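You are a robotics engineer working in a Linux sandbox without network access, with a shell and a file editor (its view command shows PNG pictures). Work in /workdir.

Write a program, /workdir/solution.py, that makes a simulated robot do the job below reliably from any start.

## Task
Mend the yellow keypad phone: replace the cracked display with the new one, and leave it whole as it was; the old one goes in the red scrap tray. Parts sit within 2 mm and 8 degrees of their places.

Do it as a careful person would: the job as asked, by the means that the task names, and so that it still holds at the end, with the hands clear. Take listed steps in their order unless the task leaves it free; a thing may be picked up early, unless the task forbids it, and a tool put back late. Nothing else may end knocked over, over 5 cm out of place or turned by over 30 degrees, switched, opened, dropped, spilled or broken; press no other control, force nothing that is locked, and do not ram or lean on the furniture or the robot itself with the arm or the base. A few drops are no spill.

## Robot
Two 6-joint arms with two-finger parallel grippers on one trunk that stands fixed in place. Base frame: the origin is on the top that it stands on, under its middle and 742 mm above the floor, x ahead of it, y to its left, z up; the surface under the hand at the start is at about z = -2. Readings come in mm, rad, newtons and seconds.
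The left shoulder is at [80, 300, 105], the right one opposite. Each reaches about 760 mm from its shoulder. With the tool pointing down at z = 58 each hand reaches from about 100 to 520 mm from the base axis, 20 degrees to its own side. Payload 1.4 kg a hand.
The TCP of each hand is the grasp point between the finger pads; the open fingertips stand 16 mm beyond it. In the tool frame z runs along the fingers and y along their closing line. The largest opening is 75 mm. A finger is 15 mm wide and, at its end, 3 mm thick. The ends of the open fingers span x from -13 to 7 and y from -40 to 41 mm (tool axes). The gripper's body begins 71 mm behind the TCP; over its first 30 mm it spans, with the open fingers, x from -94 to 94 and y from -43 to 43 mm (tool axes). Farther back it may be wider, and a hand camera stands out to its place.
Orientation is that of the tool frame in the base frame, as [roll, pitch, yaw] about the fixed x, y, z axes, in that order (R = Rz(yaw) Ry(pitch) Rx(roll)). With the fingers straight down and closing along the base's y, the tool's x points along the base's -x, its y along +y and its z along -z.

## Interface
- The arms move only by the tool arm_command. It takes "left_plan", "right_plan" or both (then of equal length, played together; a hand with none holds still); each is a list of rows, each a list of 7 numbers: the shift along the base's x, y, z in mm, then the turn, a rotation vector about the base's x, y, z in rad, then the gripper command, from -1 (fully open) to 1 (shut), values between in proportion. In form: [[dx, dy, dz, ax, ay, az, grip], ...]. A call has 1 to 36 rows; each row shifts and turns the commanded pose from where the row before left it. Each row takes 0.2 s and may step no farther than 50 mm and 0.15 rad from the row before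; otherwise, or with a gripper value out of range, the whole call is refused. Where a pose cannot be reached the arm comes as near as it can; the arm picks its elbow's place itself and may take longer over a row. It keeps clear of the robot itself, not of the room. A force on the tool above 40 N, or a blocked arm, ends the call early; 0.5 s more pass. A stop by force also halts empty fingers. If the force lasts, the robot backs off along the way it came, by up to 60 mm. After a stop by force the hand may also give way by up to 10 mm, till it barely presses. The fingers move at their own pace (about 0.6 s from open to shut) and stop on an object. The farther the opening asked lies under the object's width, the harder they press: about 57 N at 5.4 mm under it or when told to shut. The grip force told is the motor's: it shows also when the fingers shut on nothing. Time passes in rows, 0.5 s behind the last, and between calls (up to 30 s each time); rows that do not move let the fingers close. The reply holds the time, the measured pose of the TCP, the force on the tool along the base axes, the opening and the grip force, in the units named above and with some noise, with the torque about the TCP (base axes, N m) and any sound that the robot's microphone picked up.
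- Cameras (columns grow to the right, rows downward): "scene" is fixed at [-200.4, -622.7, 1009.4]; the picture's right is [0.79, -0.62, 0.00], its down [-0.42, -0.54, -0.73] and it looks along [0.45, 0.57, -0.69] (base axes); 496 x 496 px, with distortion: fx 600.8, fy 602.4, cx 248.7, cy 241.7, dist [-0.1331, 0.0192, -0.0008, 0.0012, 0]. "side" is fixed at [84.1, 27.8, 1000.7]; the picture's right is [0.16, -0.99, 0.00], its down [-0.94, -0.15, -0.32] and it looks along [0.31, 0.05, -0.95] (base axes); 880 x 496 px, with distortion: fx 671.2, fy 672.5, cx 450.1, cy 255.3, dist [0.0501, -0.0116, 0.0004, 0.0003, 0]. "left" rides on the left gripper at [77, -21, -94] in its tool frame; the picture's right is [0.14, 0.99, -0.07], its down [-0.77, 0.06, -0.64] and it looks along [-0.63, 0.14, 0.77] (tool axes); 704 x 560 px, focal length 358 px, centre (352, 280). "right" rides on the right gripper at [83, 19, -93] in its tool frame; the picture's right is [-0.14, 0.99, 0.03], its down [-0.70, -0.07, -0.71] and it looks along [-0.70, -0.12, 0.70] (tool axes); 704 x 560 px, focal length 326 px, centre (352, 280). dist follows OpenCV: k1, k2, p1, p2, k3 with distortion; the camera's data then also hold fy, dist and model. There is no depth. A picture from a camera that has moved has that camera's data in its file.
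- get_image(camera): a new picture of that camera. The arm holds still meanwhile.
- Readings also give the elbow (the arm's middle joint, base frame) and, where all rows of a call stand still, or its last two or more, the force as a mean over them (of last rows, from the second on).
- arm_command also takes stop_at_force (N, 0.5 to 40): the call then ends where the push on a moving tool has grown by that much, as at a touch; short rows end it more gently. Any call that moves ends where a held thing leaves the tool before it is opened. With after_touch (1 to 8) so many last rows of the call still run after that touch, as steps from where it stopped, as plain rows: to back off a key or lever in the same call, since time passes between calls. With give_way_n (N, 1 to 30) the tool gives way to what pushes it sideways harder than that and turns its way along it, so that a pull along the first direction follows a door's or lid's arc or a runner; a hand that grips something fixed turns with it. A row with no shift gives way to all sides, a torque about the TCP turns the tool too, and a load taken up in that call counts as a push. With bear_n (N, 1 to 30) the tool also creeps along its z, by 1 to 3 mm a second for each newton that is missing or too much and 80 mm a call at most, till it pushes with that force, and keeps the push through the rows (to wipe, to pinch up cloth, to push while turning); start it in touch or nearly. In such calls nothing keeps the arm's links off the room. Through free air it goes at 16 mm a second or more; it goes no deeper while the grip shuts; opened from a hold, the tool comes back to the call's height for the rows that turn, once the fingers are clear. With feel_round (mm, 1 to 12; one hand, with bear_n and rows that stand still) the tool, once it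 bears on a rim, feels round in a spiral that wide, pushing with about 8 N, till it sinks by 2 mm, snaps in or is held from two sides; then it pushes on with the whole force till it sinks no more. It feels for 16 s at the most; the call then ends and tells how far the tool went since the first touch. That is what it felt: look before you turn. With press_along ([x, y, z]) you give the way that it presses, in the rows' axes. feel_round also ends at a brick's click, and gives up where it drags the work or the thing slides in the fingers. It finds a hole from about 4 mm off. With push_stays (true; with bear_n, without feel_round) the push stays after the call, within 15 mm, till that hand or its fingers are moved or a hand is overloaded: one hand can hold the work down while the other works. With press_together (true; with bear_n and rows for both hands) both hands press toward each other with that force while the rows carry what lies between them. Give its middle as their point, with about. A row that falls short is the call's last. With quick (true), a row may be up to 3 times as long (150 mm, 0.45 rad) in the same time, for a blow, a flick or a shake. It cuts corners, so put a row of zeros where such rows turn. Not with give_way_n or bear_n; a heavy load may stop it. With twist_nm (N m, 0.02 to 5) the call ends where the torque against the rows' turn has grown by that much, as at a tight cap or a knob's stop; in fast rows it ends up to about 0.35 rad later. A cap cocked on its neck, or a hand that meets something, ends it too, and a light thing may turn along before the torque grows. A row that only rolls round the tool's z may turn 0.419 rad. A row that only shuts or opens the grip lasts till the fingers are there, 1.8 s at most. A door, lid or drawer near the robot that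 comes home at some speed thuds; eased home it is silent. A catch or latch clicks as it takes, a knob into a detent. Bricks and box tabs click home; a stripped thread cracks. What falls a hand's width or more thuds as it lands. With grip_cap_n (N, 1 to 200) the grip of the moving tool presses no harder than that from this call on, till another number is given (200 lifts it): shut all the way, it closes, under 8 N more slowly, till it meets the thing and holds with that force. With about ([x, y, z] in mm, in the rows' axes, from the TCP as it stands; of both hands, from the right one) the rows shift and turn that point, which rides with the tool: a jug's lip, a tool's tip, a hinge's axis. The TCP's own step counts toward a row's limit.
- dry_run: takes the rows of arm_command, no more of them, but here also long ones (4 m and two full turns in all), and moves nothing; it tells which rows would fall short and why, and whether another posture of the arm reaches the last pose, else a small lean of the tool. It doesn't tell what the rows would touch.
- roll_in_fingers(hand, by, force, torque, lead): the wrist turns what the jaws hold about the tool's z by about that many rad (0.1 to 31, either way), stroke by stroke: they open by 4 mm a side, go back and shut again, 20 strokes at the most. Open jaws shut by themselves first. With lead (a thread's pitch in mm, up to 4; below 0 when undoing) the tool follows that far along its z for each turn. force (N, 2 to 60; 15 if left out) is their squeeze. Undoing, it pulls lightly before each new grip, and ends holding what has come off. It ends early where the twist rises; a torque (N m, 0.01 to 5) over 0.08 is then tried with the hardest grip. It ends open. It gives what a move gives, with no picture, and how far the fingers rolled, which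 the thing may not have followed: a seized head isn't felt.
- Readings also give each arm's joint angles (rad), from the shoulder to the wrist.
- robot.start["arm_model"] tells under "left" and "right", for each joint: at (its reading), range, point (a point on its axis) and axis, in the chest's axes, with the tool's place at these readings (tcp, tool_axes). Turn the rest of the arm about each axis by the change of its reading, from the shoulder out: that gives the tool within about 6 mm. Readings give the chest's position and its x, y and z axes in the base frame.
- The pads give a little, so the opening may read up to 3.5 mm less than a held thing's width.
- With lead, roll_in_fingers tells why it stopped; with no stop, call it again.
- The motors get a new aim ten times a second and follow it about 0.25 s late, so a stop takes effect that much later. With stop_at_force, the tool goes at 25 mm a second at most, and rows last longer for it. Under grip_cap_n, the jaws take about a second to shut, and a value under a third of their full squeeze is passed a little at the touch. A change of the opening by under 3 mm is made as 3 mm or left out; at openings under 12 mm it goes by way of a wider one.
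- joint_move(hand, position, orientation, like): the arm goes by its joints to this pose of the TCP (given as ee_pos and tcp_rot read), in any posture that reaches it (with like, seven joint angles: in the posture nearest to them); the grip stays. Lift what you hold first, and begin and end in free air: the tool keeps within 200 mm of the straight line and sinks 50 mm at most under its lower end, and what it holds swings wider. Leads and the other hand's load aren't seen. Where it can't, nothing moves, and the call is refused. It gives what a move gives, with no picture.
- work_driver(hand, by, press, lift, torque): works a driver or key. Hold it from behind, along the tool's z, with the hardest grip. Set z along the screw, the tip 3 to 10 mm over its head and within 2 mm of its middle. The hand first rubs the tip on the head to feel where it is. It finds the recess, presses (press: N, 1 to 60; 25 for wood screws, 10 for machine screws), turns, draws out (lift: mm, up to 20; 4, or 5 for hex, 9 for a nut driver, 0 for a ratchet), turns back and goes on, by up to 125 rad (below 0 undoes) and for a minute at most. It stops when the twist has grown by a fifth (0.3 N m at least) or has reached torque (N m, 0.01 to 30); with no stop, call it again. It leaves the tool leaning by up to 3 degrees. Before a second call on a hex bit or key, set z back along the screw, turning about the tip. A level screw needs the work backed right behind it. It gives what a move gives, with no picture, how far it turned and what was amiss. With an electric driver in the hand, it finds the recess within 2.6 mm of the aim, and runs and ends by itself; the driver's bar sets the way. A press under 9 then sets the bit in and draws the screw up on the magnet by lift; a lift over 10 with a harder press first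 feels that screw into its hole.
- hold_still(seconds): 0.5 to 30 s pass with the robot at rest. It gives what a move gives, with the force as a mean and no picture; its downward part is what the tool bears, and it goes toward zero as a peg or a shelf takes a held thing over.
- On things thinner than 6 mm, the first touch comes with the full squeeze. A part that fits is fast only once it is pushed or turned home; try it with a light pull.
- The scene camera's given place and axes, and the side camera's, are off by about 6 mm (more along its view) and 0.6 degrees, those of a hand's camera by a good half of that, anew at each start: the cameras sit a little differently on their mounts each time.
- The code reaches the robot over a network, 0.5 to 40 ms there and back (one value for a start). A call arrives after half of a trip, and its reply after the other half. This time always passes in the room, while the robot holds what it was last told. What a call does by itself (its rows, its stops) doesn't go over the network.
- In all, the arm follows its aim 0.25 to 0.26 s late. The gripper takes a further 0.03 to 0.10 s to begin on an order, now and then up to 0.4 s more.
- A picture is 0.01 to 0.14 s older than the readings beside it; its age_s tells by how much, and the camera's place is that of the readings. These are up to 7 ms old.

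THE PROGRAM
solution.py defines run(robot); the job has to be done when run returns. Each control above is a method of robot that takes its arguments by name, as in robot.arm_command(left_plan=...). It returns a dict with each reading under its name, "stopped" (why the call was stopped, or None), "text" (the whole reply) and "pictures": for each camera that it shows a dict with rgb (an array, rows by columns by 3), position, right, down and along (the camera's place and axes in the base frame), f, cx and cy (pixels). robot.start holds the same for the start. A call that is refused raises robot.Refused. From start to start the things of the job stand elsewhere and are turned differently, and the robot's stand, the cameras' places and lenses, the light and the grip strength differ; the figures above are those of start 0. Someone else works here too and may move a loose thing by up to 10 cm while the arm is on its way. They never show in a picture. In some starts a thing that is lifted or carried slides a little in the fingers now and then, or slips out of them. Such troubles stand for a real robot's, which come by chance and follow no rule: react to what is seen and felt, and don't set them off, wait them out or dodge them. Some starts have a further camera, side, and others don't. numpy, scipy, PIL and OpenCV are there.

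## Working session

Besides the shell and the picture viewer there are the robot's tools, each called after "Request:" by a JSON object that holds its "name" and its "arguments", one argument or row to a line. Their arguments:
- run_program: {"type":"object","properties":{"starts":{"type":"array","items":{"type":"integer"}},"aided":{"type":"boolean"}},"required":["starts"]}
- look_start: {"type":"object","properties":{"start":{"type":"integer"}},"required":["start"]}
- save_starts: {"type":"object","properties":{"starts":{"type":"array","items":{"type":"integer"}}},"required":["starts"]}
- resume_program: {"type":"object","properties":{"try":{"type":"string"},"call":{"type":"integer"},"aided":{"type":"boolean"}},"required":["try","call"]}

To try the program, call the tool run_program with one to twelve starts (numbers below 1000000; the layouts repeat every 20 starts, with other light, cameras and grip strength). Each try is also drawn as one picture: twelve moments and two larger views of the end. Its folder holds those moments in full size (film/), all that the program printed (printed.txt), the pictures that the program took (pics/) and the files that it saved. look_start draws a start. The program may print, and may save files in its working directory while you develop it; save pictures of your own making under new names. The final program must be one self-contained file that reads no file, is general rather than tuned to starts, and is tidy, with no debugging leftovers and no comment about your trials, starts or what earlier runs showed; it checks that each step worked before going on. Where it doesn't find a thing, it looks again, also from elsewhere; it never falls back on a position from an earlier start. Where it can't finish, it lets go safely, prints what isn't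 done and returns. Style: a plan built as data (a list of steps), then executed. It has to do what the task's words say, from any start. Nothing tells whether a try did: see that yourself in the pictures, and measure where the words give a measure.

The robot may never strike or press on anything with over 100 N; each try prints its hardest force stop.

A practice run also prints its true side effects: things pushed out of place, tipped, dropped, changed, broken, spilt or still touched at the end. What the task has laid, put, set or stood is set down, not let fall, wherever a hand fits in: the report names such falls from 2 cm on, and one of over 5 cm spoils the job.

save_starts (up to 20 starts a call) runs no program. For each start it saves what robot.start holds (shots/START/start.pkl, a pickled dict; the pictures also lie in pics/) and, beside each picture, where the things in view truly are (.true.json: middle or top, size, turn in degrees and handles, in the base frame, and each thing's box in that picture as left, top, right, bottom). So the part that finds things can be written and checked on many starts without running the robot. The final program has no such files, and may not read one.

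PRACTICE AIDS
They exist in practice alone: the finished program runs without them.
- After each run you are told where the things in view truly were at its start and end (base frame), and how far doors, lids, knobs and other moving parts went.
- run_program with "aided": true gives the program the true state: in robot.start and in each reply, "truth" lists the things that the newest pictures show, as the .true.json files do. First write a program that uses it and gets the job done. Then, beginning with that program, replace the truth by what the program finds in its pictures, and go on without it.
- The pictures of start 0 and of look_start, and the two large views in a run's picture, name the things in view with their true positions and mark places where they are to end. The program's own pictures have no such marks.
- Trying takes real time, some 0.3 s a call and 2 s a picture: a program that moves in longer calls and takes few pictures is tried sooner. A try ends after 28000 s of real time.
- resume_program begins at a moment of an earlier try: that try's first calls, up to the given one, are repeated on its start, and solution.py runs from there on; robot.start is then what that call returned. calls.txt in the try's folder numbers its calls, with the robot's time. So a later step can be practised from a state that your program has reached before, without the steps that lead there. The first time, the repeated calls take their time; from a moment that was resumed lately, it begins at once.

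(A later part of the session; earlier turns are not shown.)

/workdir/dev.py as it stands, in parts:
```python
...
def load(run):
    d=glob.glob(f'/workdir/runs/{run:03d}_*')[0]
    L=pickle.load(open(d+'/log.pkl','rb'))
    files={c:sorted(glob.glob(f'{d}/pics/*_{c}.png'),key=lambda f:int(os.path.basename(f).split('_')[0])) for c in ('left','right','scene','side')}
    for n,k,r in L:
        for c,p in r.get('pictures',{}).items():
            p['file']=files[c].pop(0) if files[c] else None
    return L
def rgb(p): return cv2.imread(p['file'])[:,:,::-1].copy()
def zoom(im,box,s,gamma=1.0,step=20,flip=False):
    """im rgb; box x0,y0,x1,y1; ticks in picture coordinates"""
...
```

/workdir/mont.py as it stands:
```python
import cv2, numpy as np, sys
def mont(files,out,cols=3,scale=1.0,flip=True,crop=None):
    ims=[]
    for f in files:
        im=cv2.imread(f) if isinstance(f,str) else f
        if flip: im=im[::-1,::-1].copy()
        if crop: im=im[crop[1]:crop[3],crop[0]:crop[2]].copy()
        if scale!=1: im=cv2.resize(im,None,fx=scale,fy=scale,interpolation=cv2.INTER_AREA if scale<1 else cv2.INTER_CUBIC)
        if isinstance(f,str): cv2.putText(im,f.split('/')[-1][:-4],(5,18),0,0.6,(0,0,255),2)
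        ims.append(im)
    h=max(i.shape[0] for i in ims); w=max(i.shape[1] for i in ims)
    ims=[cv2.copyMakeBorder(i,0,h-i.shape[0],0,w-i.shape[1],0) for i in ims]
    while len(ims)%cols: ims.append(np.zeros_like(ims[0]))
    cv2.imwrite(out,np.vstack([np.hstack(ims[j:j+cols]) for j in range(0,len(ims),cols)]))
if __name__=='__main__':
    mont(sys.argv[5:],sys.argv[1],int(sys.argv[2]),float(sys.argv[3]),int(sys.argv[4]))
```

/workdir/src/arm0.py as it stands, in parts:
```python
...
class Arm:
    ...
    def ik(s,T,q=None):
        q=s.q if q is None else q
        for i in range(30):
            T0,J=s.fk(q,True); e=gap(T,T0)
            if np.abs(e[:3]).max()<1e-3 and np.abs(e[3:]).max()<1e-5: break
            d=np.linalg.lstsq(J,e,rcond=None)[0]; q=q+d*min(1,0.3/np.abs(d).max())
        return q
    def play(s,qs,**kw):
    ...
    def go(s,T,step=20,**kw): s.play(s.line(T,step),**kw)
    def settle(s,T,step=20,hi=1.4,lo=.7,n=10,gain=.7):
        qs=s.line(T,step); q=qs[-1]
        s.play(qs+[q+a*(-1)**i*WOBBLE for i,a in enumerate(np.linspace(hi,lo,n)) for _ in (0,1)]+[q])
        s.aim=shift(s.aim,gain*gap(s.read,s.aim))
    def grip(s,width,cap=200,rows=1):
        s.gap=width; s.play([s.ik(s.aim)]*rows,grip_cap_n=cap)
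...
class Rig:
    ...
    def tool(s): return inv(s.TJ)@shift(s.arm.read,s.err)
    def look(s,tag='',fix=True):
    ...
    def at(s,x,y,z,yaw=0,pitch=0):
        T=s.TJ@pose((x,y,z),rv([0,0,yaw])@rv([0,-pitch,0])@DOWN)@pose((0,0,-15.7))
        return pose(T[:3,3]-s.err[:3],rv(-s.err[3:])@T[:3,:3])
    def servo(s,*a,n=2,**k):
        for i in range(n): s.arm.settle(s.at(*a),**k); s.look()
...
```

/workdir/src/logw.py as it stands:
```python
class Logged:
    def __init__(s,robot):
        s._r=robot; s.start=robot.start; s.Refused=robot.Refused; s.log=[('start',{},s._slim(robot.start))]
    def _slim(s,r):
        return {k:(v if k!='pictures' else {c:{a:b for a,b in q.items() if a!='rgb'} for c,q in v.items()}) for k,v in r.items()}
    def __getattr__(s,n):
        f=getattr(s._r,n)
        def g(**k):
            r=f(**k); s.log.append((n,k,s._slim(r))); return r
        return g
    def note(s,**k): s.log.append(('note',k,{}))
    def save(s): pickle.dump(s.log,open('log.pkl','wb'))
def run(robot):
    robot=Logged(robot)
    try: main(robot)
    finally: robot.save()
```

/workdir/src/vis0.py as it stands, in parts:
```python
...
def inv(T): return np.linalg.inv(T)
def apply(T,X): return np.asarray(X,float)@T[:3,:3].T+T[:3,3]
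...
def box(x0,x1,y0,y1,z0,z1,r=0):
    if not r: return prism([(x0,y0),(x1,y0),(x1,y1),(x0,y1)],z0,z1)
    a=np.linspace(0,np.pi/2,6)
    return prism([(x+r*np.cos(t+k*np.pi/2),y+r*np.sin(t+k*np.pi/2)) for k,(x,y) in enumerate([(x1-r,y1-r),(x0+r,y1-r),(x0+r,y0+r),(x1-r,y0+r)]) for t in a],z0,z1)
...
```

Request:
{"name": "resume_program", "arguments": {
  "try": "runs/011_start0",
  "call": 67,
  "aided": true
}}

```text
start 0: the program ran to its end; ended at 143 s after 32 calls; force stops 0; side effects: kp bay is still touched; picture: runs/015_start0/film.png
truly, at the start (base frame, mm): new display middle [440.0, 91.0, 11.0], turned -90.0 degrees; keypad phone front middle [360.0, 244.0, 27.0], turned -86.0 degrees; yellow phone cover middle [360.0, 244.0, 31.0], turned -86.0 degrees; red scrap tray top [424.0, 398.0, 2.0], turned -93.0 degrees; small main board middle [445.0, -197.0, 11.0], turned -86.0 degrees; small phone frame middle [333.0, -206.0, 11.0], turned -86.0 degrees; red scrap tray middle [424.0, 398.0, 9.0], turned -93.0 degrees; rear camera middle [503.0, -211.0, 12.0], turned -86.0 degrees; blue parts mat middle [391.0, -150.0, 4.0], turned -86.0 degrees; phone earpiece middle [500.0, -165.0, 11.0], turned -86.0 degrees; sim reader middle [380.0, -128.0, 11.0], turned -86.0 degrees; large shield middle [441.0, -126.0, 11.0], turned -86.0 degrees; vibration motor middle [328.0, -132.0, 11.0], turned -86.0 degrees; front camera middle [497.0, -119.0, 11.0], turned -86.0 degrees; leaflet middle [638.0, 277.0, 128.0], turned -85.0 degrees; memory card reader middle [377.0, -82.0, 11.0], turned -86.0 degrees
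truly, at the end (base frame, mm): new display middle [440.0, 91.0, 11.0], turned -90.0 degrees; long circuit board middle [360.0, 244.0, 29.0], turned -86.0 degrees; blue phone battery middle [355.0, 244.0, 65.0], turned -86.0 degrees; keypad phone front middle [360.0, 244.0, 27.0], turned -86.0 degrees; speaker module middle [399.0, 247.0, 33.0], turned -86.0 degrees; antenna module middle [317.0, 241.0, 33.0], turned -86.0 degrees; battery cradle middle [355.0, 244.0, 63.0], turned -86.0 degrees; yellow phone cover middle [306.0, 341.0, 5.0], turned -87.0 degrees; red scrap tray top [424.0, 398.0, 2.0], turned -93.0 degrees; small main board middle [445.0, -197.0, 11.0], turned -86.0 degrees; small phone frame middle [333.0, -206.0, 11.0], turned -86.0 degrees; rear camera middle [503.0, -211.0, 12.0], turned -86.0 degrees; red scrap tray middle [424.0, 398.0, 9.0], turned -93.0 degrees; blue parts mat middle [391.0, -150.0, 4.0], turned -86.0 degrees; phone earpiece middle [500.0, -165.0, 11.0], turned -86.0 degrees; sim reader middle [380.0, -128.0, 11.0], turned -86.0 degrees
 long circuit board [360.0, 244.0, 29.0] [41.0, 102.0, 1.0] -86.0 0 [28.0, 29.0]
       blue phone battery [357.0, 244.0, 34.0] [34.0, 53.0, 5.0] -86.0 0 [31.0, 36.0]
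       keypad phone front [360.0, 244.0, 27.0] [47.0, 109.0, 9.0] -86.0 0 [22.0, 31.0]
       speaker module [399.0, 247.0, 33.0] [41.0, 23.0, 6.0] -86.0 0 [30.0, 36.0]
       antenna module [317.0, 241.0, 33.0] [41.0, 17.0, 6.0] -86.0 0 [30.0, 36.0]
       battery cradle [357.0, 244.0, 32.0] [41.0, 61.0, 4.0] -86.0 0 [30.0, 33.0]
       yellow phone cover [306.0, 341.0, 5.0] [47.0, 109.0, 14.0] -87.0 0 [-2.0, 12.0]
       red scrap tray [424.0, 398.0, 9.0] [100.0, 103.0, 21.0] -93.0 0 [-2.0, 19.0]
       grey parts mat [352.0, 59.0, 4.0] [147.0, 278.0, 11.0] -90.0 0 [-2.0, 9.0]
 1.0 [-2.25 -0.11 44.22 -0.08  0.   -0.15] err [ 1.96 -2.27 -0.38 -1.28 -3.46 -3.24] F [-0.2  0.3 -2.4] 40.0 34.1
 1.0 [-2.26 -0.1  44.23 -0.09 -0.01 -0.15] err [ 2.35 -2.26 -0.57 -1.28 -3.47 -3.24] F [ 0.   0.8 -1.8] 40.0 34.1
 1.0 [-2.26 -0.1  44.23 -0.08 -0.01 -0.15] err [ 2.65 -1.65 -0.67 -1.28 -3.53 -3.12] F [ 0.6  0.2 -3.2] 40.0 34.0
 1.0 [-2.25 -0.1  44.24 -0.07  0.   -0.15] err [ 2.76 -1.56 -0.86 -1.27 -3.51 -3.13] F [-2.1  0.1 -6.1] 40.0 34.3
 0.99 [-2.26 -0.09 44.29 -0.08  0.01 -0.15] err [ 2.76 -1.75 -0.91 -1.28 -3.51 -3.13] F [ -2.4   0.  -10.1] 40.0 33.9
 1.0 [-2.21 -0.09 44.32 -0.09  0.02 -0.15] err [ 2.7  -1.74 -1.08 -1.34 -3.56 -3.12] F [ -4.1   0.3 -15.6] 40.0 34.1
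!! None ['heard: pop']
 0.99 [-2.35 -0.07 45.38 -0.04  0.1  -0.15] err [ 2.76 -1.73 -1.12 -1.3  -3.54 -3.07] F [ -6.    2.2 -15.1] 40.0 34.2
 0.99 [-3.16  0.12 49.87  0.07  0.57 -0.16] err [ 2.54 -1.7  -1.63 -1.29 -3.58 -3.12] F [-4.1  0.5 -5.4] 40.0 33.5
 0.98 [-6.28  0.76 67.6   0.24  1.28 -0.13] err [ 2.58 -1.38 -1.2  -1.37 -3.45 -3.06] F [-1.4  2.  -2.9] 40.0 33.0
up 0.99 [-6.31  0.8  67.6   0.22  1.29 -0.12] err [ 2.55 -1.35 -1.2  -1.38 -3.44 -3.06] F [-1.4  2.  -2.9] 40.0 33.0
       blue phone battery [352.0, 245.0, 57.0] [34.0, 53.0, 5.0] -86.0 1 [54.0, 61.0]
       battery cradle [352.0, 245.0, 55.0] [41.0, 61.0, 4.0] -86.0 1 [53.0, 58.0]
 0.93 [-4.11  0.15 74.96  0.22  0.05 -0.05] err [ 1.39 -1.84 -0.34 -1.15 -3.4  -3.2 ] F [ 2.3 -0.7  0.7] 40.0 33.1
up 0.93 [-4.1   0.15 74.96  0.22  0.06 -0.05] err [ 1.4  -1.84 -0.34 -1.15 -3.39 -3.2 ] F [ 2.3 -0.7  0.7] 40.0 33.1
       blue phone battery [355.0, 244.0, 65.0] [34.0, 53.0, 5.0] -86.0 0 [62.0, 67.0]
       battery cradle [355.0, 244.0, 63.0] [41.0, 61.0, 4.0] -86.0 0 [60.0, 65.0]
```

```bash
cd /workdir && tail -2 runs/014_start0/calls.txt; cat > src/ex5.py <<'E'
def main(robot):
    g=Rig(robot); a=g.arm
    g.extra=[(box(-55,55,-23.5,23.5,24,31,8),'black',0)]
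    g.held=[(box(-55,55,-22,22,6,16),'black',0)]; g.held=[(g.held,np.eye(4))]
    g.servo(-3,0,60,n=1)
    x,y,_=apply(inv(g.TJ),(351,86,0)); yaw=np.radians(-3)
    g.servo(x,y,60,yaw,n=1); g.servo(x,y,22,yaw,n=2); g.servo(x,y,9.5,yaw,n=1,gain=0); g.look('down'); a.grip(56); g.look('parked')
    g.held=[]
    a.go(g.at(x,y,60,yaw)); g.look('p')
    for p in ((0,0,60),(40,0,40),(0,0,40),(0,0,50,1.4),(20,25,40,1.4),(20,0,50)):
        g.servo(*p,n=1)
E
cat src/vis0.py src/mod0.py src/arm0.py src/logw.py src/ex5.py > solution.py
```

```text
173 285.1 s get_image
174 285.2 s get_image
```

Request:
{"name": "resume_program", "arguments": {
  "try": "runs/014_start0",
  "call": 172,
  "aided": true
}}

```text
start 0: the program ran to its end; ended at 354 s after 29 calls; force stops 0; side effects: none; picture: runs/016_start0/film.png
truly, at the start (base frame, mm): new display middle [440.0, 91.0, 11.0], turned -90.0 degrees; keypad phone front middle [360.0, 244.0, 27.0], turned -86.0 degrees; yellow phone cover middle [360.0, 244.0, 31.0], turned -86.0 degrees; red scrap tray top [424.0, 398.0, 2.0], turned -93.0 degrees; small main board middle [445.0, -197.0, 11.0], turned -86.0 degrees; small phone frame middle [333.0, -206.0, 11.0], turned -86.0 degrees; red scrap tray middle [424.0, 398.0, 9.0], turned -93.0 degrees; rear camera middle [503.0, -211.0, 12.0], turned -86.0 degrees; blue parts mat middle [391.0, -150.0, 4.0], turned -86.0 degrees; phone earpiece middle [500.0, -165.0, 11.0], turned -86.0 degrees; sim reader middle [380.0, -128.0, 11.0], turned -86.0 degrees; large shield middle [441.0, -126.0, 11.0], turned -86.0 degrees; vibration motor middle [328.0, -132.0, 11.0], turned -86.0 degrees; front camera middle [497.0, -119.0, 11.0], turned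 -86.0 degrees; leaflet middle [638.0, 277.0, 128.0], turned -85.0 degrees; memory card reader middle [377.0, -82.0, 11.0], turned -86.0 degrees
truly, at the end (base frame, mm): new display middle [440.0, 86.0, 11.0], turned -89.0 degrees; key mat middle [336.0, 242.0, 26.0], turned -86.0 degrees; long circuit board middle [352.0, 87.0, 10.0], turned -89.0 degrees; blue phone battery middle [349.0, 87.0, 15.0], turned -89.0 degrees; keypad phone front middle [360.0, 244.0, 27.0], turned -86.0 degrees; speaker module middle [406.0, 163.0, 1.0], turned -86.0 degrees; antenna module middle [336.0, 157.0, 1.0], turned -86.0 degrees; battery cradle middle [349.0, 87.0, 13.0], turned -89.0 degrees; yellow phone cover middle [306.0, 341.0, 5.0], turned -87.0 degrees; cracked display middle [380.0, 245.0, 26.0], turned -86.0 degrees; red scrap tray top [424.0, 398.0, 2.0], turned -93.0 degrees; small main board middle [445.0, -197.0, 11.0], turned -86.0 degrees; small phone frame middle [333.0, -206.0, 11.0], turned -86.0 degrees; red scrap tray middle [424.0, 398.0, 9.0], turned -93.0 degrees; rear camera middle [503.0, -211.0, 12.0], turned -86.0 degrees; blue parts mat middle [391.0, -150.0, 4.0], turned -86.0 degrees
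[-1.5  0.9 -0.6] 40.0 34.5
 1.0 [ -20.84 -157.06   34.29    0.63    0.3    -2.93] err [ 0.46 -5.83 -3.61 -0.57 -2.17 -3.02] F [-0.4  0.8 -1.3] 40.0 33.9
 1.0 [ -21.3  -156.27   25.4     0.19    0.17   -3.07] err [ 0.25 -5.58 -3.3  -0.5  -2.14 -3.04] F [ 2.3 -1.1 -1.7] 40.0 34.1
down 1.0 [ -21.4  -156.3    25.43    0.19    0.16   -3.09] err [ 0.16 -5.61 -3.27 -0.5  -2.15 -3.06] F [ 2.3 -1.1 -1.7] 40.0 34.1
       new display [440.0, 86.0, 11.0] [34.0, 44.0, 4.0] -89.0 0 [9.0, 13.0]
       long circuit board [352.0, 87.0, 12.0] [41.0, 102.0, 1.0] -89.0 1 [10.0, 13.0]
       blue phone battery [349.0, 87.0, 16.0] [34.0, 53.0, 5.0] -89.0 1 [13.0, 20.0]
       keypad phone front [360.0, 244.0, 27.0] [47.0, 109.0, 9.0] -86.0 0 [22.0, 31.0]
       speaker module [406.0, 163.0, 1.0] [41.0, 23.0, 6.0] -86.0 0 [-2.0, 4.0]
       antenna module [336.0, 157.0, 1.0] [41.0, 17.0, 6.0] -86.0 0 [-2.0, 4.0]
       battery cradle [349.0, 87.0, 14.0] [41.0, 61.0, 4.0] -89.0 1 [12.0, 17.0]
       yellow phone cover [306.0, 341.0, 5.0] [47.0, 109.0, 14.0] -87.0 0 [-2.0, 12.0]
       cracked display [380.0, 245.0, 26.0] [34.0, 44.0, 4.0] -86.0 0 [24.0, 28.0]
       grey parts mat [352.0, 54.0, 4.0] [147.0, 278.0, 11.0] -89.0 0 [-2.0, 9.0]
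parked 1.0 [ -21.67 -156.42   25.41    0.25    0.17   -3.07] err [-0.11 -5.85 -3.29 -0.44 -2.14 -3.05] F [ 2.  -1.3  0. ] 55.9 0.0
       long circuit board [352.0, 87.0, 10.0] [41.0, 102.0, 1.0] -89.0 0 [9.0, 11.0]
       blue phone battery [349.0, 87.0, 15.0] [34.0, 53.0, 5.0] -89.0 0 [12.0, 17.0]
       battery cradle [349.0, 87.0, 13.0] [41.0, 61.0, 4.0] -89.0 0 [11.0, 15.0]
p 1.0 [ -17.62 -159.32   61.55   -0.25    0.1    -3.13] err [ 1.14 -6.97 -3.35 -1.04 -2.36 -3.09] F [-0.6  0.2 -2.9] 55.9 0.1
       key mat [336.0, 242.0, 26.0] [36.0, 38.0, 4.0] -86.0 0 [24.0, 28.0]
 0.99 [ 0.68  4.97 80.63 -0.34 -0.68  0.07] err [ 1.43 -1.3  -0.27 -1.21 -3.23 -3.1 ] F [ 2.  -0.4  0.6] 55.9 0.1
 0.98 [38.6   1.22 56.55 -0.27  0.38  0.1 ] err [ 1.72 -0.19 -0.25 -1.38 -3.09 -3.04] F [-0.1  0.  -0.6] 55.9 0.1
 1.0 [-0.94 -1.63 56.81  0.08 -0.16 -0.21] err [ 1.37 -1.69 -0.39 -1.22 -3.09 -3.08] F [ 0.7  0.2 -0.1] 55.9 0.0
 0.94 [-3.76  0.98 68.25  0.47 -0.24 80.33] err [-2.01 -1.09  2.65 -1.27 -3.14 -3.14] F [1.4 0.1 0.1] 55.9 0.0
 0.93 [19.8  25.46 56.46  0.35 -0.24 80.22] err [-1.83 -0.42  2.96 -1.05 -3.02 -3.12] F [ 1.5 -0.8  0.5] 55.9 0.1
 0.99 [24.42 -1.08 60.95 -0.45 -0.01  0.01] err [ 1.74 -1.67 -0.45 -1.15 -3.23 -3.15] F [-1.4  0.8 -0.7] 55.9 0.0
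```

```bash
cd /workdir && python -c "
from dev import *
import glob
fs=sorted(glob.glob('runs/016_start0/pics/*.png'))
ims=[]
for f,b in ((fs[-5],(200,260,480,560)),(fs[-4],(200,200,480,540)),(fs[-3],(160,230,540,450)),(fs[-2],(130,290,510,510))):
    im=cv2.imread(f)[::-1,::-1,::-1].copy()
    ims.append(zoom(im,b,2.5 if len(ims)<2 else 3,.6,step=1000))
mont(ims[:2],'tmp/m.png',2,1.0,False); mont(ims[2:],'tmp/m2.png',1,1.0,False)
"; tail -3 runs/016_start0/calls.txt
```

```text
199 352.5 s arm_command
200 353.6 s arm_command
201 353.6 s get_image
```

View /workdir/tmp/m.png

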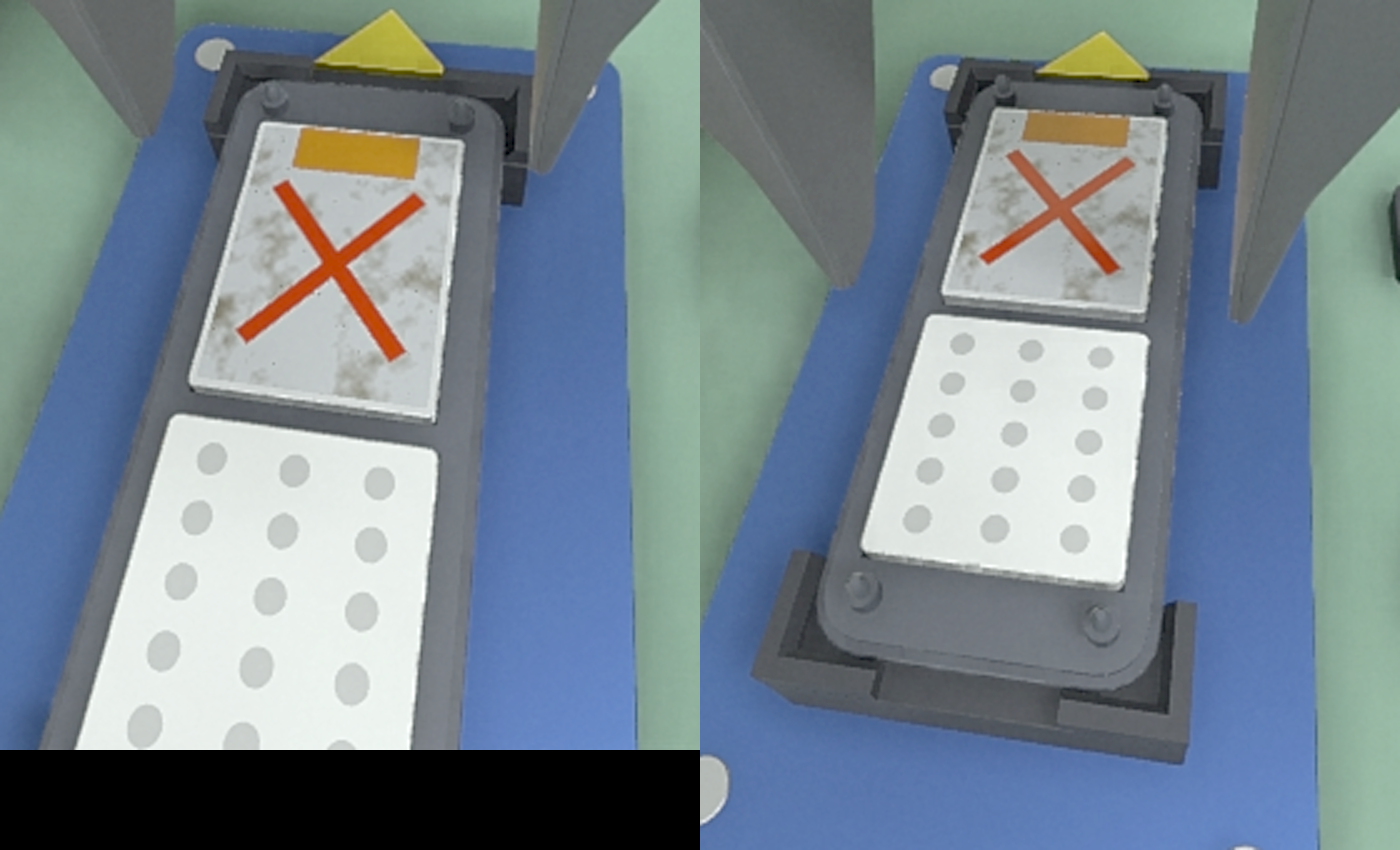

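View /workdir/tmp/m2.png

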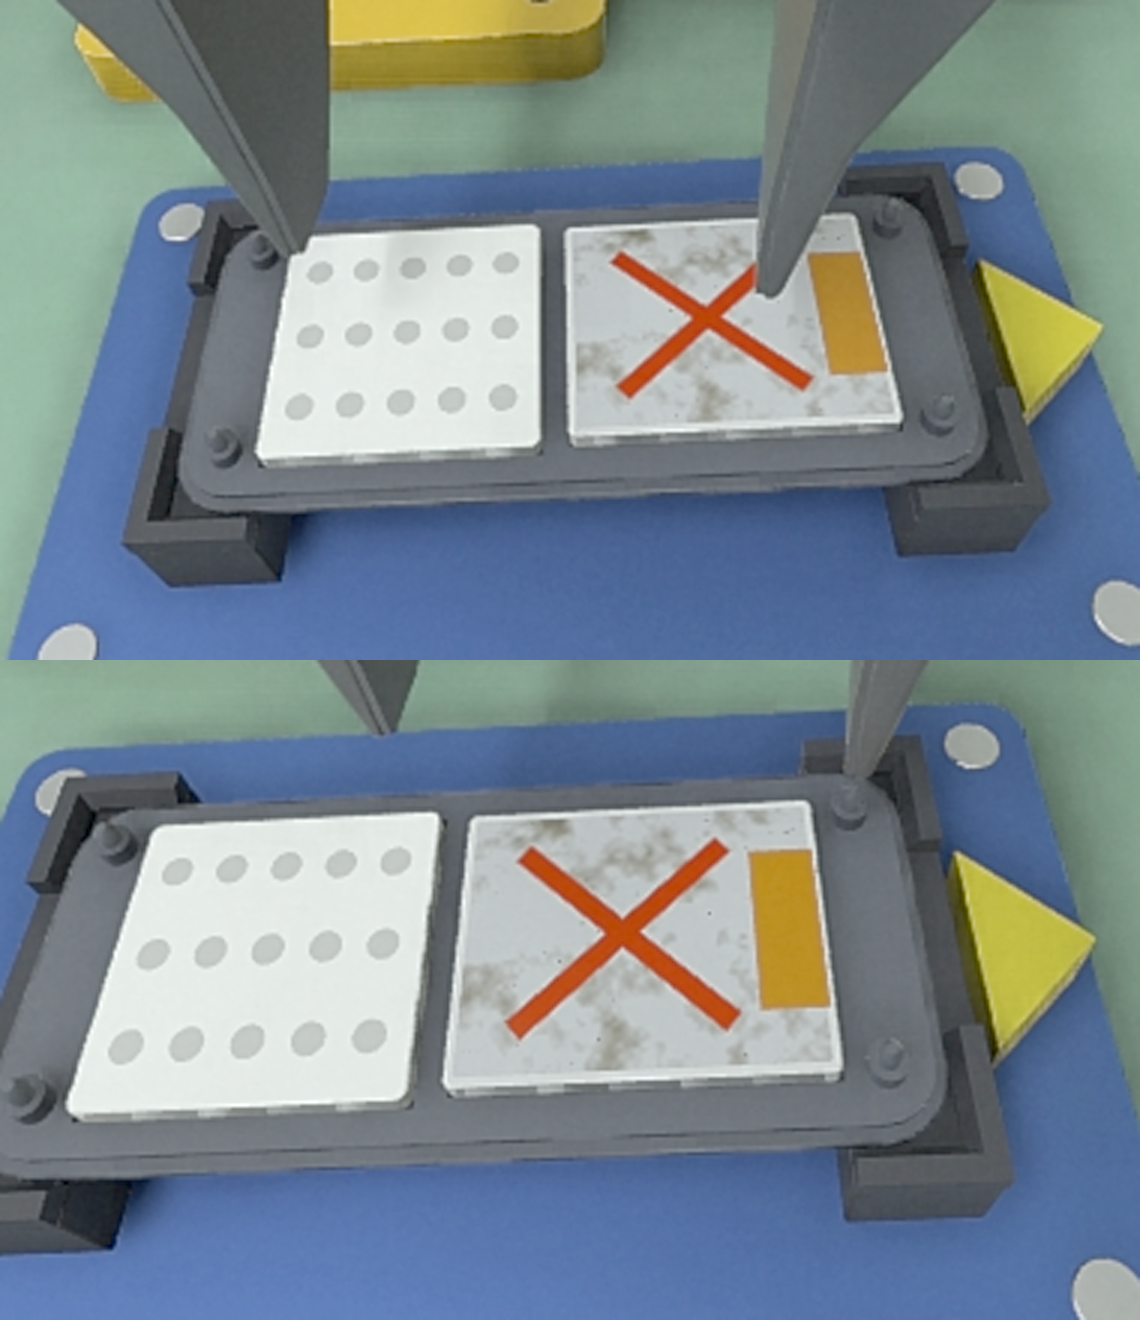

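```bash
cd /workdir && cat > src/ex5.py <<'E'
def main(robot):
    g=Rig(robot); a=g.arm
    g.extra=[(box(-55,55,-23.5,23.5,24,31,8),'black',0)]
    a.gap=42
    g.servo(20,0,40,n=3)
    g.servo(20,0,27.5,n=1,gain=0); g.look('down'); a.grip(0,12); g.look('g')
    for z in range(31,80,4):
        a.go(g.at(20,0,z),1); g.look()
        if g.tool()[2,3]>50: break
    g.look('up')
    g.servo(60,0,50,n=1);g.servo(20,45,45,1.4,n=1)
    for dx,dy in ((0,0),(1,0),(2,0),(0,1),(0,2)):
        g.servo(20+dx,dy,34,n=2)
        g.look('above'); 
        a.settle(g.at(20+dx,dy,27),step=1,gain=0); g.look(f'in {dx} {dy}')
        a.go(g.at(20+dx,dy,42),2)
E
cat src/vis0.py src/mod0.py src/arm0.py src/logw.py src/ex5.py > solution.py
```

```text
(no output)
```

Request:
{"name": "resume_program", "arguments": {
  "try": "runs/016_start0",
  "call": 200,
  "aided": true
}}

```text
start 0: the program ran to its end; ended at 494 s after 68 calls; force stops 0; side effects: kp cracked is still touched; picture: runs/017_start0/film.png
truly, at the start (base frame, mm): new display middle [440.0, 91.0, 11.0], turned -90.0 degrees; keypad phone front middle [360.0, 244.0, 27.0], turned -86.0 degrees; yellow phone cover middle [360.0, 244.0, 31.0], turned -86.0 degrees; red scrap tray top [424.0, 398.0, 2.0], turned -93.0 degrees; small main board middle [445.0, -197.0, 11.0], turned -86.0 degrees; small phone frame middle [333.0, -206.0, 11.0], turned -86.0 degrees; red scrap tray middle [424.0, 398.0, 9.0], turned -93.0 degrees; rear camera middle [503.0, -211.0, 12.0], turned -86.0 degrees; blue parts mat middle [391.0, -150.0, 4.0], turned -86.0 degrees; phone earpiece middle [500.0, -165.0, 11.0], turned -86.0 degrees; sim reader middle [380.0, -128.0, 11.0], turned -86.0 degrees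; large shield middle [441.0, -126.0, 11.0], turned -86.0 degrees; vibration motor middle [328.0, -132.0, 11.0], turned -86.0 degrees; front camera middle [497.0, -119.0, 11.0], turned -86.0 degrees; leaflet middle [638.0, 277.0, 128.0], turned -85.0 degrees; memory card reader middle [377.0, -82.0, 11.0], turned -86.0 degrees
truly, at the end (base frame, mm): new display middle [440.0, 86.0, 11.0], turned -89.0 degrees; key mat middle [336.0, 242.0, 26.0], turned -86.0 degrees; long circuit board middle [352.0, 87.0, 10.0], turned -89.0 degrees; blue phone battery middle [349.0, 87.0, 15.0], turned -89.0 degrees; keypad phone front middle [360.0, 244.0, 27.0], turned -86.0 degrees; speaker module middle [406.0, 163.0, 1.0], turned -86.0 degrees; antenna module middle [336.0, 157.0, 1.0], turned -86.0 degrees; battery cradle middle [349.0, 87.0, 13.0], turned -89.0 degrees; yellow phone cover middle [306.0, 341.0, 5.0], turned -87.0 degrees; cracked display middle [378.0, 247.0, 31.0], turned -86.0 degrees; red scrap tray top [424.0, 398.0, 2.0], turned -93.0 degrees; small main board middle [445.0, -197.0, 11.0], turned -86.0 degrees; small phone frame middle [333.0, -206.0, 11.0], turned -86.0 degrees; red scrap tray middle [424.0, 398.0, 9.0], turned -93.0 degrees; rear camera middle [503.0, -211.0, 12.0], turned -86.0 degrees; blue parts mat middle [391.0, -150.0, 4.0], turned -86.0 degrees
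   0.35  0.23] err [ 1.79 -1.46 -0.42 -1.16 -3.28 -3.08] F [-0.8  0.  -0.6] 32.9 14.0
 0.99 [20.32  0.55 50.24 -0.01  0.01 -0.06] err [ 1.73 -2.03 -0.26 -1.11 -3.21 -3.21] F [-0.4  0.  -0.3] 32.9 14.6
above 0.98 [20.31  0.54 50.25 -0.    0.01 -0.05] err [ 1.72 -2.04 -0.25 -1.11 -3.21 -3.21] F [-0.4  0.  -0.3] 32.9 14.6
       cracked display [381.0, 246.0, 33.0] [34.0, 44.0, 4.0] -86.0 0 [31.0, 35.0]
in 1 0 1.0 [20.4   0.13 44.37  0.    0.27  0.11] err [ 1.54 -0.65 -0.13 -1.21 -3.19 -2.98] F [ 1.  -0.4 -0.4] 32.9 13.9
       cracked display [381.0, 246.0, 27.0] [34.0, 44.0, 4.0] -86.0 0 [25.0, 29.0]
 0.98 [21.32 -2.45 50.09  0.08  0.09 -0.24] err [ 1.74 -1.16 -0.21 -1.16 -3.13 -2.99] F [ 0.5 -0.2 -0.5] 32.9 14.2
 0.99 [23.43 -0.77 50.24 -0.02 -0.05 -0.27] err [ 1.73 -1.73 -0.26 -1.14 -3.15 -3.14] F [2.8 1.1 0.2] 32.9 13.6
above 0.99 [23.43 -0.76 50.25 -0.03 -0.05 -0.27] err [ 1.73 -1.72 -0.25 -1.15 -3.15 -3.14] F [2.8 1.1 0.2] 32.9 13.6
       cracked display [384.0, 245.0, 33.0] [34.0, 44.0, 4.0] -86.0 0 [31.0, 35.0]
in 2 0 0.98 [20.64  0.28 44.29  0.02  0.07 -0.04] err [ 1.37 -1.88 -0.11 -1.08 -3.26 -3.2 ] F [-0.3 -1.1  0. ] 32.9 14.1
       cracked display [381.0, 246.0, 27.0] [34.0, 44.0, 4.0] -86.0 0 [25.0, 29.0]
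 0.99 [19.98  1.41 50.71 -0.08  0.26  0.21] err [ 1.73 -1.4  -0.29 -1.17 -3.14 -3.11] F [ 0.8 -0.8 -0.6] 32.9 14.3
 0.99 [20.13  1.78 49.16  0.01  0.02  0.26] err [ 1.46 -1.22 -0.14 -1.2  -3.15 -3.07] F [3.1 0.4 0.1] 32.9 13.8
above 0.99 [20.13  1.79 49.16 -0.    0.02  0.26] err [ 1.46 -1.21 -0.14 -1.21 -3.15 -3.06] F [3.1 0.4 0.1] 32.9 13.8
       cracked display [380.0, 247.0, 32.0] [34.0, 44.0, 4.0] -86.0 0 [29.0, 34.0]
in 0 1 0.99 [20.1   1.89 44.67 -0.06 -0.19 -0.  ] err [ 1.82 -1.11  0.07 -1.06 -3.17 -3.05] F [-0.3 -0.4  0.7] 32.9 13.7
       cracked display [380.0, 247.0, 27.0] [34.0, 44.0, 4.0] -86.0 0 [25.0, 29.0]
 0.98 [19.54  1.73 48.86 -0.13 -0.05 -0.05] err [ 1.57 -2.01 -0.34 -1.11 -3.27 -3.21] F [ 0.2  0.7 -1.1] 32.9 13.6
 0.99 [19.97  3.52 48.88 -0.16 -0.03  0.19] err [ 1.78 -0.6  -0.12 -1.14 -3.25 -2.97] F [2.5 0.6 0.3] 32.9 13.7
above 0.99 [19.99  3.51 48.87 -0.15 -0.03  0.18] err [ 1.8  -0.6  -0.13 -1.13 -3.26 -2.98] F [2.5 0.6 0.3] 32.9 13.7
       cracked display [380.0, 249.0, 31.0] [34.0, 44.0, 4.0] -86.0 0 [29.0, 33.0]
in 0 2 0.99 [18.9   1.33 44.71 -0.14 -0.16 -0.07] err [ 1.46 -1.75  0.01 -1.13 -3.26 -3.11] F [-1.3  0.2  0.1] 32.9 14.0
       cracked display [379.0, 247.0, 27.0] [34.0, 44.0, 4.0] -86.0 0 [25.0, 29.0]
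```

```bash
cd /workdir && grep -v -E '^ {7}[^c]' runs/017_start0/printed.txt | head -24; python -c "
from dev import *
L=load(17)
P=[r['pictures']['left'] for n,k,r in L if n=='get_image']; N=[k for n,k,r in L if n=='note']
i=[n['tag'] for n in N].index('up')
ims=[]
for p,b in ((P[i+1],(200,260,480,560)),(P[i+2],(130,260,510,560))):
    im=rgb(p)[::-1,::-1].copy()
    ims.append(zoom(im,b,2.5,.5,step=1000))
mont(ims,'tmp/m.png',2,1.0,False)
"; tail -3 runs/017_start0/calls.txt
```

```text
 0.98 [20.84  1.18 56.26  0.27  0.44  0.25] err [ 1.71 -1.37 -0.34 -1.24 -3.09 -3.06] F [ 1.6 -0.1 -0.3] 41.8 0.1
 0.98 [19.25  0.51 53.88  0.14  0.02 -0.02] err [ 1.67 -0.75 -0.32 -1.26 -3.21 -3.  ] F [ 0.7 -0.6 -0.5] 41.8 0.1
 0.99 [20.88 -0.36 56.62 -0.07 -0.1  -0.04] err [ 1.65 -1.   -0.08 -1.18 -3.15 -3.02] F [ 3.2 -0.9  0.7] 41.8 0.2
 0.99 [19.95 -0.07 43.57  0.08  0.08 -0.06] err [ 1.51 -1.68 -0.13 -1.09 -3.13 -3.1 ] F [ 1.8 -1.   0. ] 41.8 0.0
down 0.99 [19.95 -0.07 43.57  0.08  0.08 -0.06] err [ 1.51 -1.68 -0.13 -1.09 -3.14 -3.11] F [ 1.8 -1.   0. ] 41.8 0.0
       cracked display [380.0, 245.0, 26.0] [34.0, 44.0, 4.0] -86.0 0 [24.0, 28.0]
g 0.99 [19.91  0.17 43.63  0.15 -0.   -0.1 ] err [ 1.55 -1.34 -0.07 -1.13 -3.22 -3.08] F [ 0.7  0.2 -0.2] 32.9 13.9
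       cracked display [380.0, 246.0, 26.0] [34.0, 44.0, 4.0] -86.0 0 [24.0, 28.0]
 0.99 [19.93  0.19 43.64  0.12  0.03 -0.08] err [ 1.97 -1.92 -0.26 -1.15 -3.31 -3.12] F [-0.8 -0.3  0. ] 32.9 14.0
 0.99 [19.86  0.2  43.65  0.14  0.07 -0.08] err [ 2.5  -2.12 -0.65 -1.12 -3.43 -3.11] F [-2.1 -1.  -2.2] 32.9 14.3
 1.0 [18.05  0.55 45.89  0.21  0.56 -0.09] err [ 2.26 -1.89 -0.81 -1.15 -3.47 -3.11] F [-2.1 -0.2 -2.7] 32.9 13.7
 0.98 [17.51  0.68 48.69  0.26  0.9  -0.07] err [ 2.42 -1.7  -0.81 -1.23 -3.42 -3.08] F [-2.2  0.5 -3. ] 32.9 14.0
 0.99 [18.2   0.52 52.98  0.27  0.94 -0.08] err [ 2.32 -1.71 -0.92 -1.22 -3.38 -3.09] F [-1.4 -0.5 -2.6] 32.9 13.9
up 0.99 [18.17  0.53 52.98  0.27  0.95 -0.08] err [ 2.29 -1.71 -0.92 -1.23 -3.37 -3.09] F [-1.4 -0.5 -2.6] 32.9 13.9
       cracked display [378.0, 246.0, 35.0] [34.0, 44.0, 4.0] -86.0 1 [33.0, 38.0]
 0.85 [60.42  2.28 66.49  0.02  0.26  0.03] err [ 1.71 -0.61 -0.41 -1.17 -2.97 -3.01] F [ 2.6  0.9 -0.1] 32.9 14.1
 0.87 [15.39 46.02 65.03  0.46 -0.47 80.29] err [-2.16  0.38  2.73 -0.95 -3.19 -3.17] F [ 1.2  0.4 -0.1] 32.9 14.1
 0.98 [22.3  -0.47 46.15 -0.31  0.57  0.08] err [ 1.88 -0.82 -0.45 -1.18 -3.17 -2.95] F [ 0.3  1.5 -0.4] 32.9 14.4
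 0.99 [20.67 -1.16 51.41 -0.12 -0.27 -0.25] err [ 1.9  -1.41 -0.09 -1.11 -3.31 -3.13] F [-2.  -0.2 -1.7] 32.9 14.1
above 0.99 [20.67 -1.16 51.41 -0.12 -0.27 -0.26] err [ 1.9  -1.42 -0.09 -1.12 -3.31 -3.13] F [-2.  -0.2 -1.7] 32.9 14.1
       cracked display [381.0, 244.0, 34.0] [34.0, 44.0, 4.0] -86.0 1 [32.0, 36.0]
in 0 0 0.99 [18.83 -0.34 44.7  -0.08  0.03  0.12] err [ 1.61 -1.73 -0.2  -1.16 -3.31 -3.14] F [-2.1 -0.7 -0.1] 32.9 14.3
       cracked display [379.0, 245.0, 27.0] [34.0, 44.0, 4.0] -86.0 0 [25.0, 29.0]
 0.99 [20.54 -0.09 47.98  0.2   0.35  0.23] err [ 1.79 -1.46 -0.42 -1.16 -3.28 -3.08] F [-0.8  0.  -0.6] 32.9 14.0
266 491.5 s arm_command
267 491.5 s get_image
268 493.6 s arm_command
```

View /workdir/tmp/m.png

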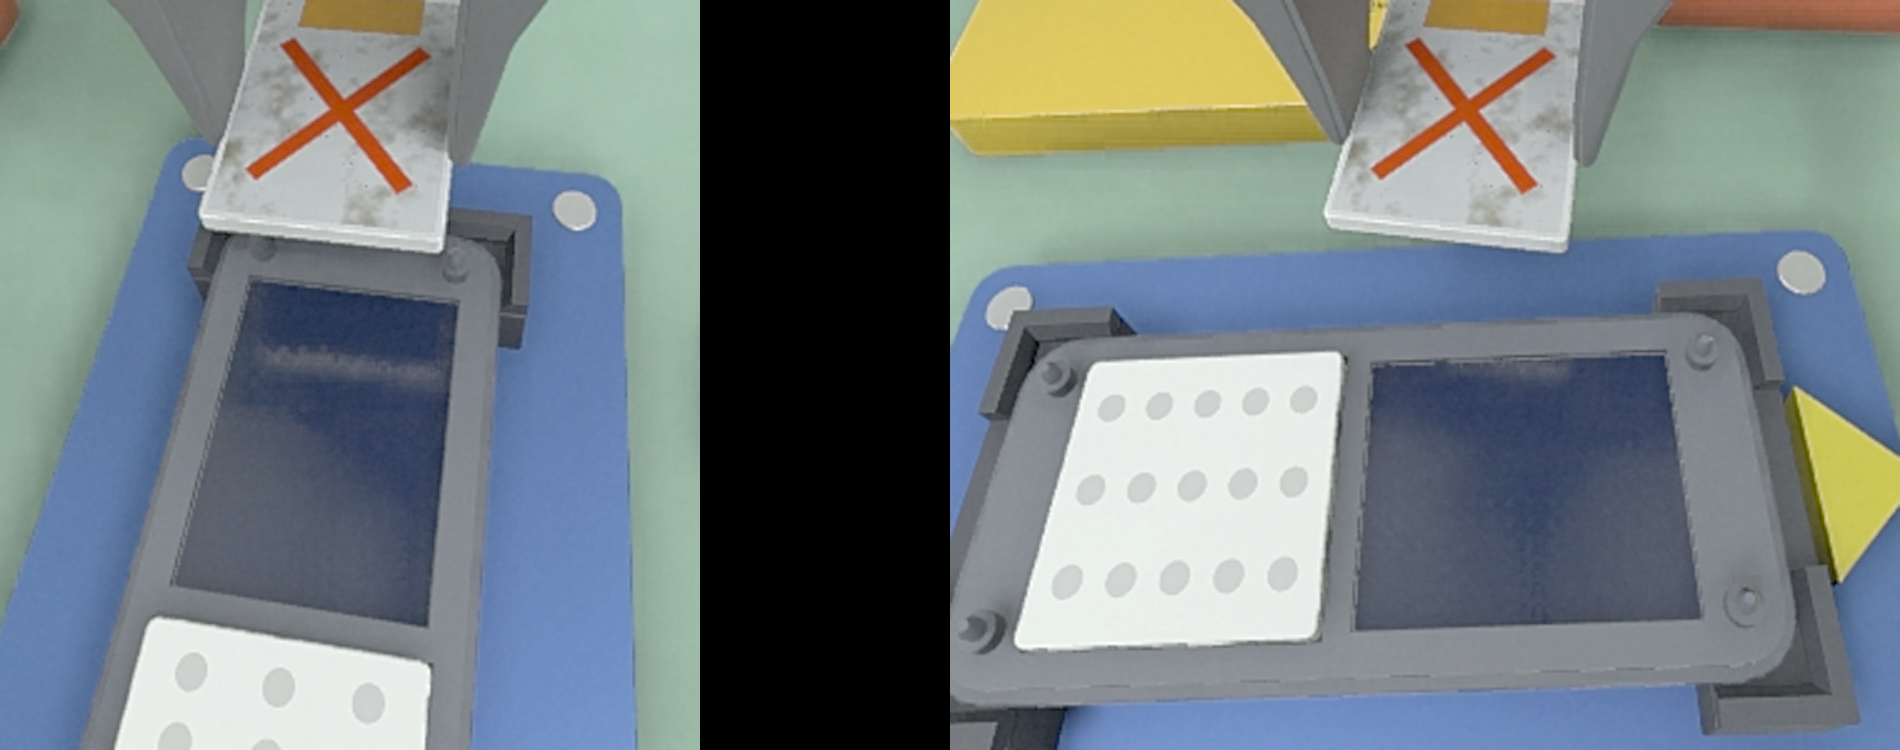

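```bash
cd /workdir && python -c "
from dev import *
L=load(17); n=200
for nm,k,r in L[1:]:
    if nm!='note': n+=1
    elif k['tag']: print(n,k['tag'],end='; ')
"; cat > src/ex5.py <<'E'
def main(robot):
    g=Rig(robot); a=g.arm
    g.extra=[(box(-55,55,-23.5,23.5,24,31,8),'black',0)]
    for dx,dy in ((1,0),(0,1),(-1,-1),(2,1)):
        g.servo(20+dx,dy,33,n=2)
        a.settle(g.at(20+dx,dy,29),step=1,gain=0); g.look(f'on {dx} {dy}')
        t=a.r['time']; a.play([a.ik(a.aim)]*3,bear_n=6,feel_round=3); print(a.r['time']-t); g.look('felt'); a.aim=a.read
        a.go(g.at(20+dx,dy,45),2)
E
cat src/vis0.py src/mod0.py src/arm0.py src/logw.py src/ex5.py > solution.py
```

```text
209 down; 211 g; 222 up; 233 above; 235 in 0 0; 241 above; 243 in 1 0; 249 above; 251 in 2 0; 257 above; 259 in 0 1; 265 above; 267 in 0 2; 
```

Request:
{"name": "resume_program", "arguments": {
  "try": "runs/017_start0",
  "call": 230,
  "aided": true
}}

```text
start 0: the program ran to its end; ended at 545 s after 36 calls; force stops 0; side effects: kp front is still touched; kp cracked is still touched; picture: runs/018_start0/film.png
truly, at the start (base frame, mm): new display middle [440.0, 91.0, 11.0], turned -90.0 degrees; keypad phone front middle [360.0, 244.0, 27.0], turned -86.0 degrees; yellow phone cover middle [360.0, 244.0, 31.0], turned -86.0 degrees; red scrap tray top [424.0, 398.0, 2.0], turned -93.0 degrees; small main board middle [445.0, -197.0, 11.0], turned -86.0 degrees; small phone frame middle [333.0, -206.0, 11.0], turned -86.0 degrees; red scrap tray middle [424.0, 398.0, 9.0], turned -93.0 degrees; rear camera middle [503.0, -211.0, 12.0], turned -86.0 degrees; blue parts mat middle [391.0, -150.0, 4.0], turned -86.0 degrees; phone earpiece middle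 [500.0, -165.0, 11.0], turned -86.0 degrees; sim reader middle [380.0, -128.0, 11.0], turned -86.0 degrees; large shield middle [441.0, -126.0, 11.0], turned -86.0 degrees; vibration motor middle [328.0, -132.0, 11.0], turned -86.0 degrees; front camera middle [497.0, -119.0, 11.0], turned -86.0 degrees; leaflet middle [638.0, 277.0, 128.0], turned -85.0 degrees; memory card reader middle [377.0, -82.0, 11.0], turned -86.0 degrees
truly, at the end (base frame, mm): new display middle [440.0, 86.0, 11.0], turned -89.0 degrees; key mat middle [336.0, 242.0, 26.0], turned -86.0 degrees; long circuit board middle [352.0, 87.0, 10.0], turned -89.0 degrees; blue phone battery middle [349.0, 87.0, 15.0], turned -89.0 degrees; keypad phone front middle [360.0, 244.0, 27.0], turned -86.0 degrees; speaker module middle [406.0, 163.0, 1.0], turned -86.0 degrees; antenna module middle [336.0, 157.0, 1.0], turned -86.0 degrees; battery cradle middle [349.0, 87.0, 13.0], turned -89.0 degrees; yellow phone cover middle [306.0, 341.0, 5.0], turned -87.0 degrees; cracked display middle [382.0, 246.0, 27.0], turned -86.0 degrees; red scrap tray top [424.0, 398.0, 2.0], turned -93.0 degrees; small main board middle [445.0, -197.0, 11.0], turned -86.0 degrees; small phone frame middle [333.0, -206.0, 11.0], turned -86.0 degrees; red scrap tray middle [424.0, 398.0, 9.0], turned -93.0 degrees; rear camera middle [503.0, -211.0, 12.0], turned -86.0 degrees; blue parts mat middle [391.0, -150.0, 4.0], turned -86.0 degrees
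03.0, 21.0] -93.0 0 [-2.0, 19.0]
!! None ['the left tool went since the first touch: [0.1, 0.0, -0.3]']
17.80000000000001
felt 0.99 [21.68  0.18 43.61 -0.12 -0.1  -0.23] err [ 1.52 -2.01  0.41 -1.01 -3.18 -3.16] F [ 3.1 -1.3 11.9] 32.9 13.7
       cracked display [382.0, 246.0, 26.0] [34.0, 44.0, 4.0] -86.0 2 [24.0, 29.0]
 0.98 [21.65  0.53 43.89 -1.1  -0.75  0.31] err [ 1.46 -2.36  0.59 -1.14 -3.29 -3.26] F [-0.7 -1.4  8.1] 32.9 14.0
 0.99 [21.77  0.33 43.67 -0.43 -0.22  0.19] err [ 1.49 -2.35  0.27 -1.22 -3.28 -3.2 ] F [-2.3 -0.7  5.1] 32.9 14.2
on 0 1 0.98 [21.67  0.28 43.63 -0.26 -0.37  0.01] err [ 1.6  -2.51  0.33 -1.25 -3.2  -3.27] F [ 0.2 -1.3  5.5] 32.9 13.8
       cracked display [382.0, 246.0, 27.0] [34.0, 44.0, 4.0] -86.0 2 [24.0, 29.0]
!! None ['the left tool went since the first touch: [0.0, 0.0, 0.0]']
17.19999999999999
felt 0.99 [21.66  0.29 43.6  -0.3  -0.3  -0.07] err [ 1.49 -2.7   0.6  -1.28 -3.24 -3.12] F [ 1.1 -3.4 10.8] 32.9 13.9
       cracked display [382.0, 246.0, 27.0] [34.0, 44.0, 4.0] -86.0 1 [24.0, 29.0]
 0.99 [21.73  0.35 43.63 -0.46 -0.18  0.04] err [ 1.56 -2.74  0.33 -1.27 -3.24 -3.24] F [ 1.8 -2.2  7.7] 32.9 13.2
 0.99 [21.62  0.27 43.64 -0.17 -0.44  0.06] err [ 1.55 -2.82  0.34 -1.27 -3.16 -3.22] F [ 1.4 -0.1  7. ] 32.9 13.8
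on -1 -1 0.99 [21.5   0.23 43.58 -0.03 -0.7   0.08] err [ 1.74 -2.57  0.28 -1.29 -3.25 -3.2 ] F [-1.1 -0.9  5. ] 32.9 13.3
       cracked display [382.0, 246.0, 27.0] [34.0, 44.0, 4.0] -86.0 2 [24.0, 29.0]
!! None ['the left tool went since the first touch: [0.0, 0.0, -0.1]']
17.19999999999999
felt 0.98 [21.54  0.25 43.52 -0.03 -0.42  0.05] err [ 1.67 -2.85  0.62 -1.3  -3.25 -3.22] F [ 5.3 -2.9 11.1] 32.9 13.8
       cracked display [382.0, 246.0, 27.0] [34.0, 44.0, 4.0] -86.0 1 [24.0, 29.0]
 0.99 [21.65  0.25 43.48 -0.18  0.14  0.01] err [ 1.68 -2.74 -0.02 -1.28 -3.21 -3.19] F [ 4.1 -2.2  8.9] 32.9 13.9
 0.99 [21.65  0.27 43.55 -0.3   0.21 -0.04] err [ 1.68 -2.82 -0.15 -1.29 -3.26 -3.19] F [ 1.6 -0.8  6.6] 32.9 13.7
on 2 1 0.98 [21.6   0.22 43.52 -0.12  0.   -0.02] err [ 1.73 -2.87 -0.08 -1.34 -3.24 -3.29] F [ 1.8 -1.4  7. ] 32.9 13.8
       cracked display [382.0, 246.0, 27.0] [34.0, 44.0, 4.0] -86.0 2 [24.0, 29.0]
!! None ['the left tool went since the first touch: [0.1, 0.0, 0.0]']
16.799999999999955
felt 0.98 [21.67  0.3  43.52 -0.24  0.23  0.08] err [ 1.6  -2.89  0.12 -1.34 -3.19 -3.3 ] F [ 3.9 -3.1 11.8] 32.9 14.5
       cracked display [382.0, 246.0, 27.0] [34.0, 44.0, 4.0] -86.0 1 [24.0, 29.0]
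```

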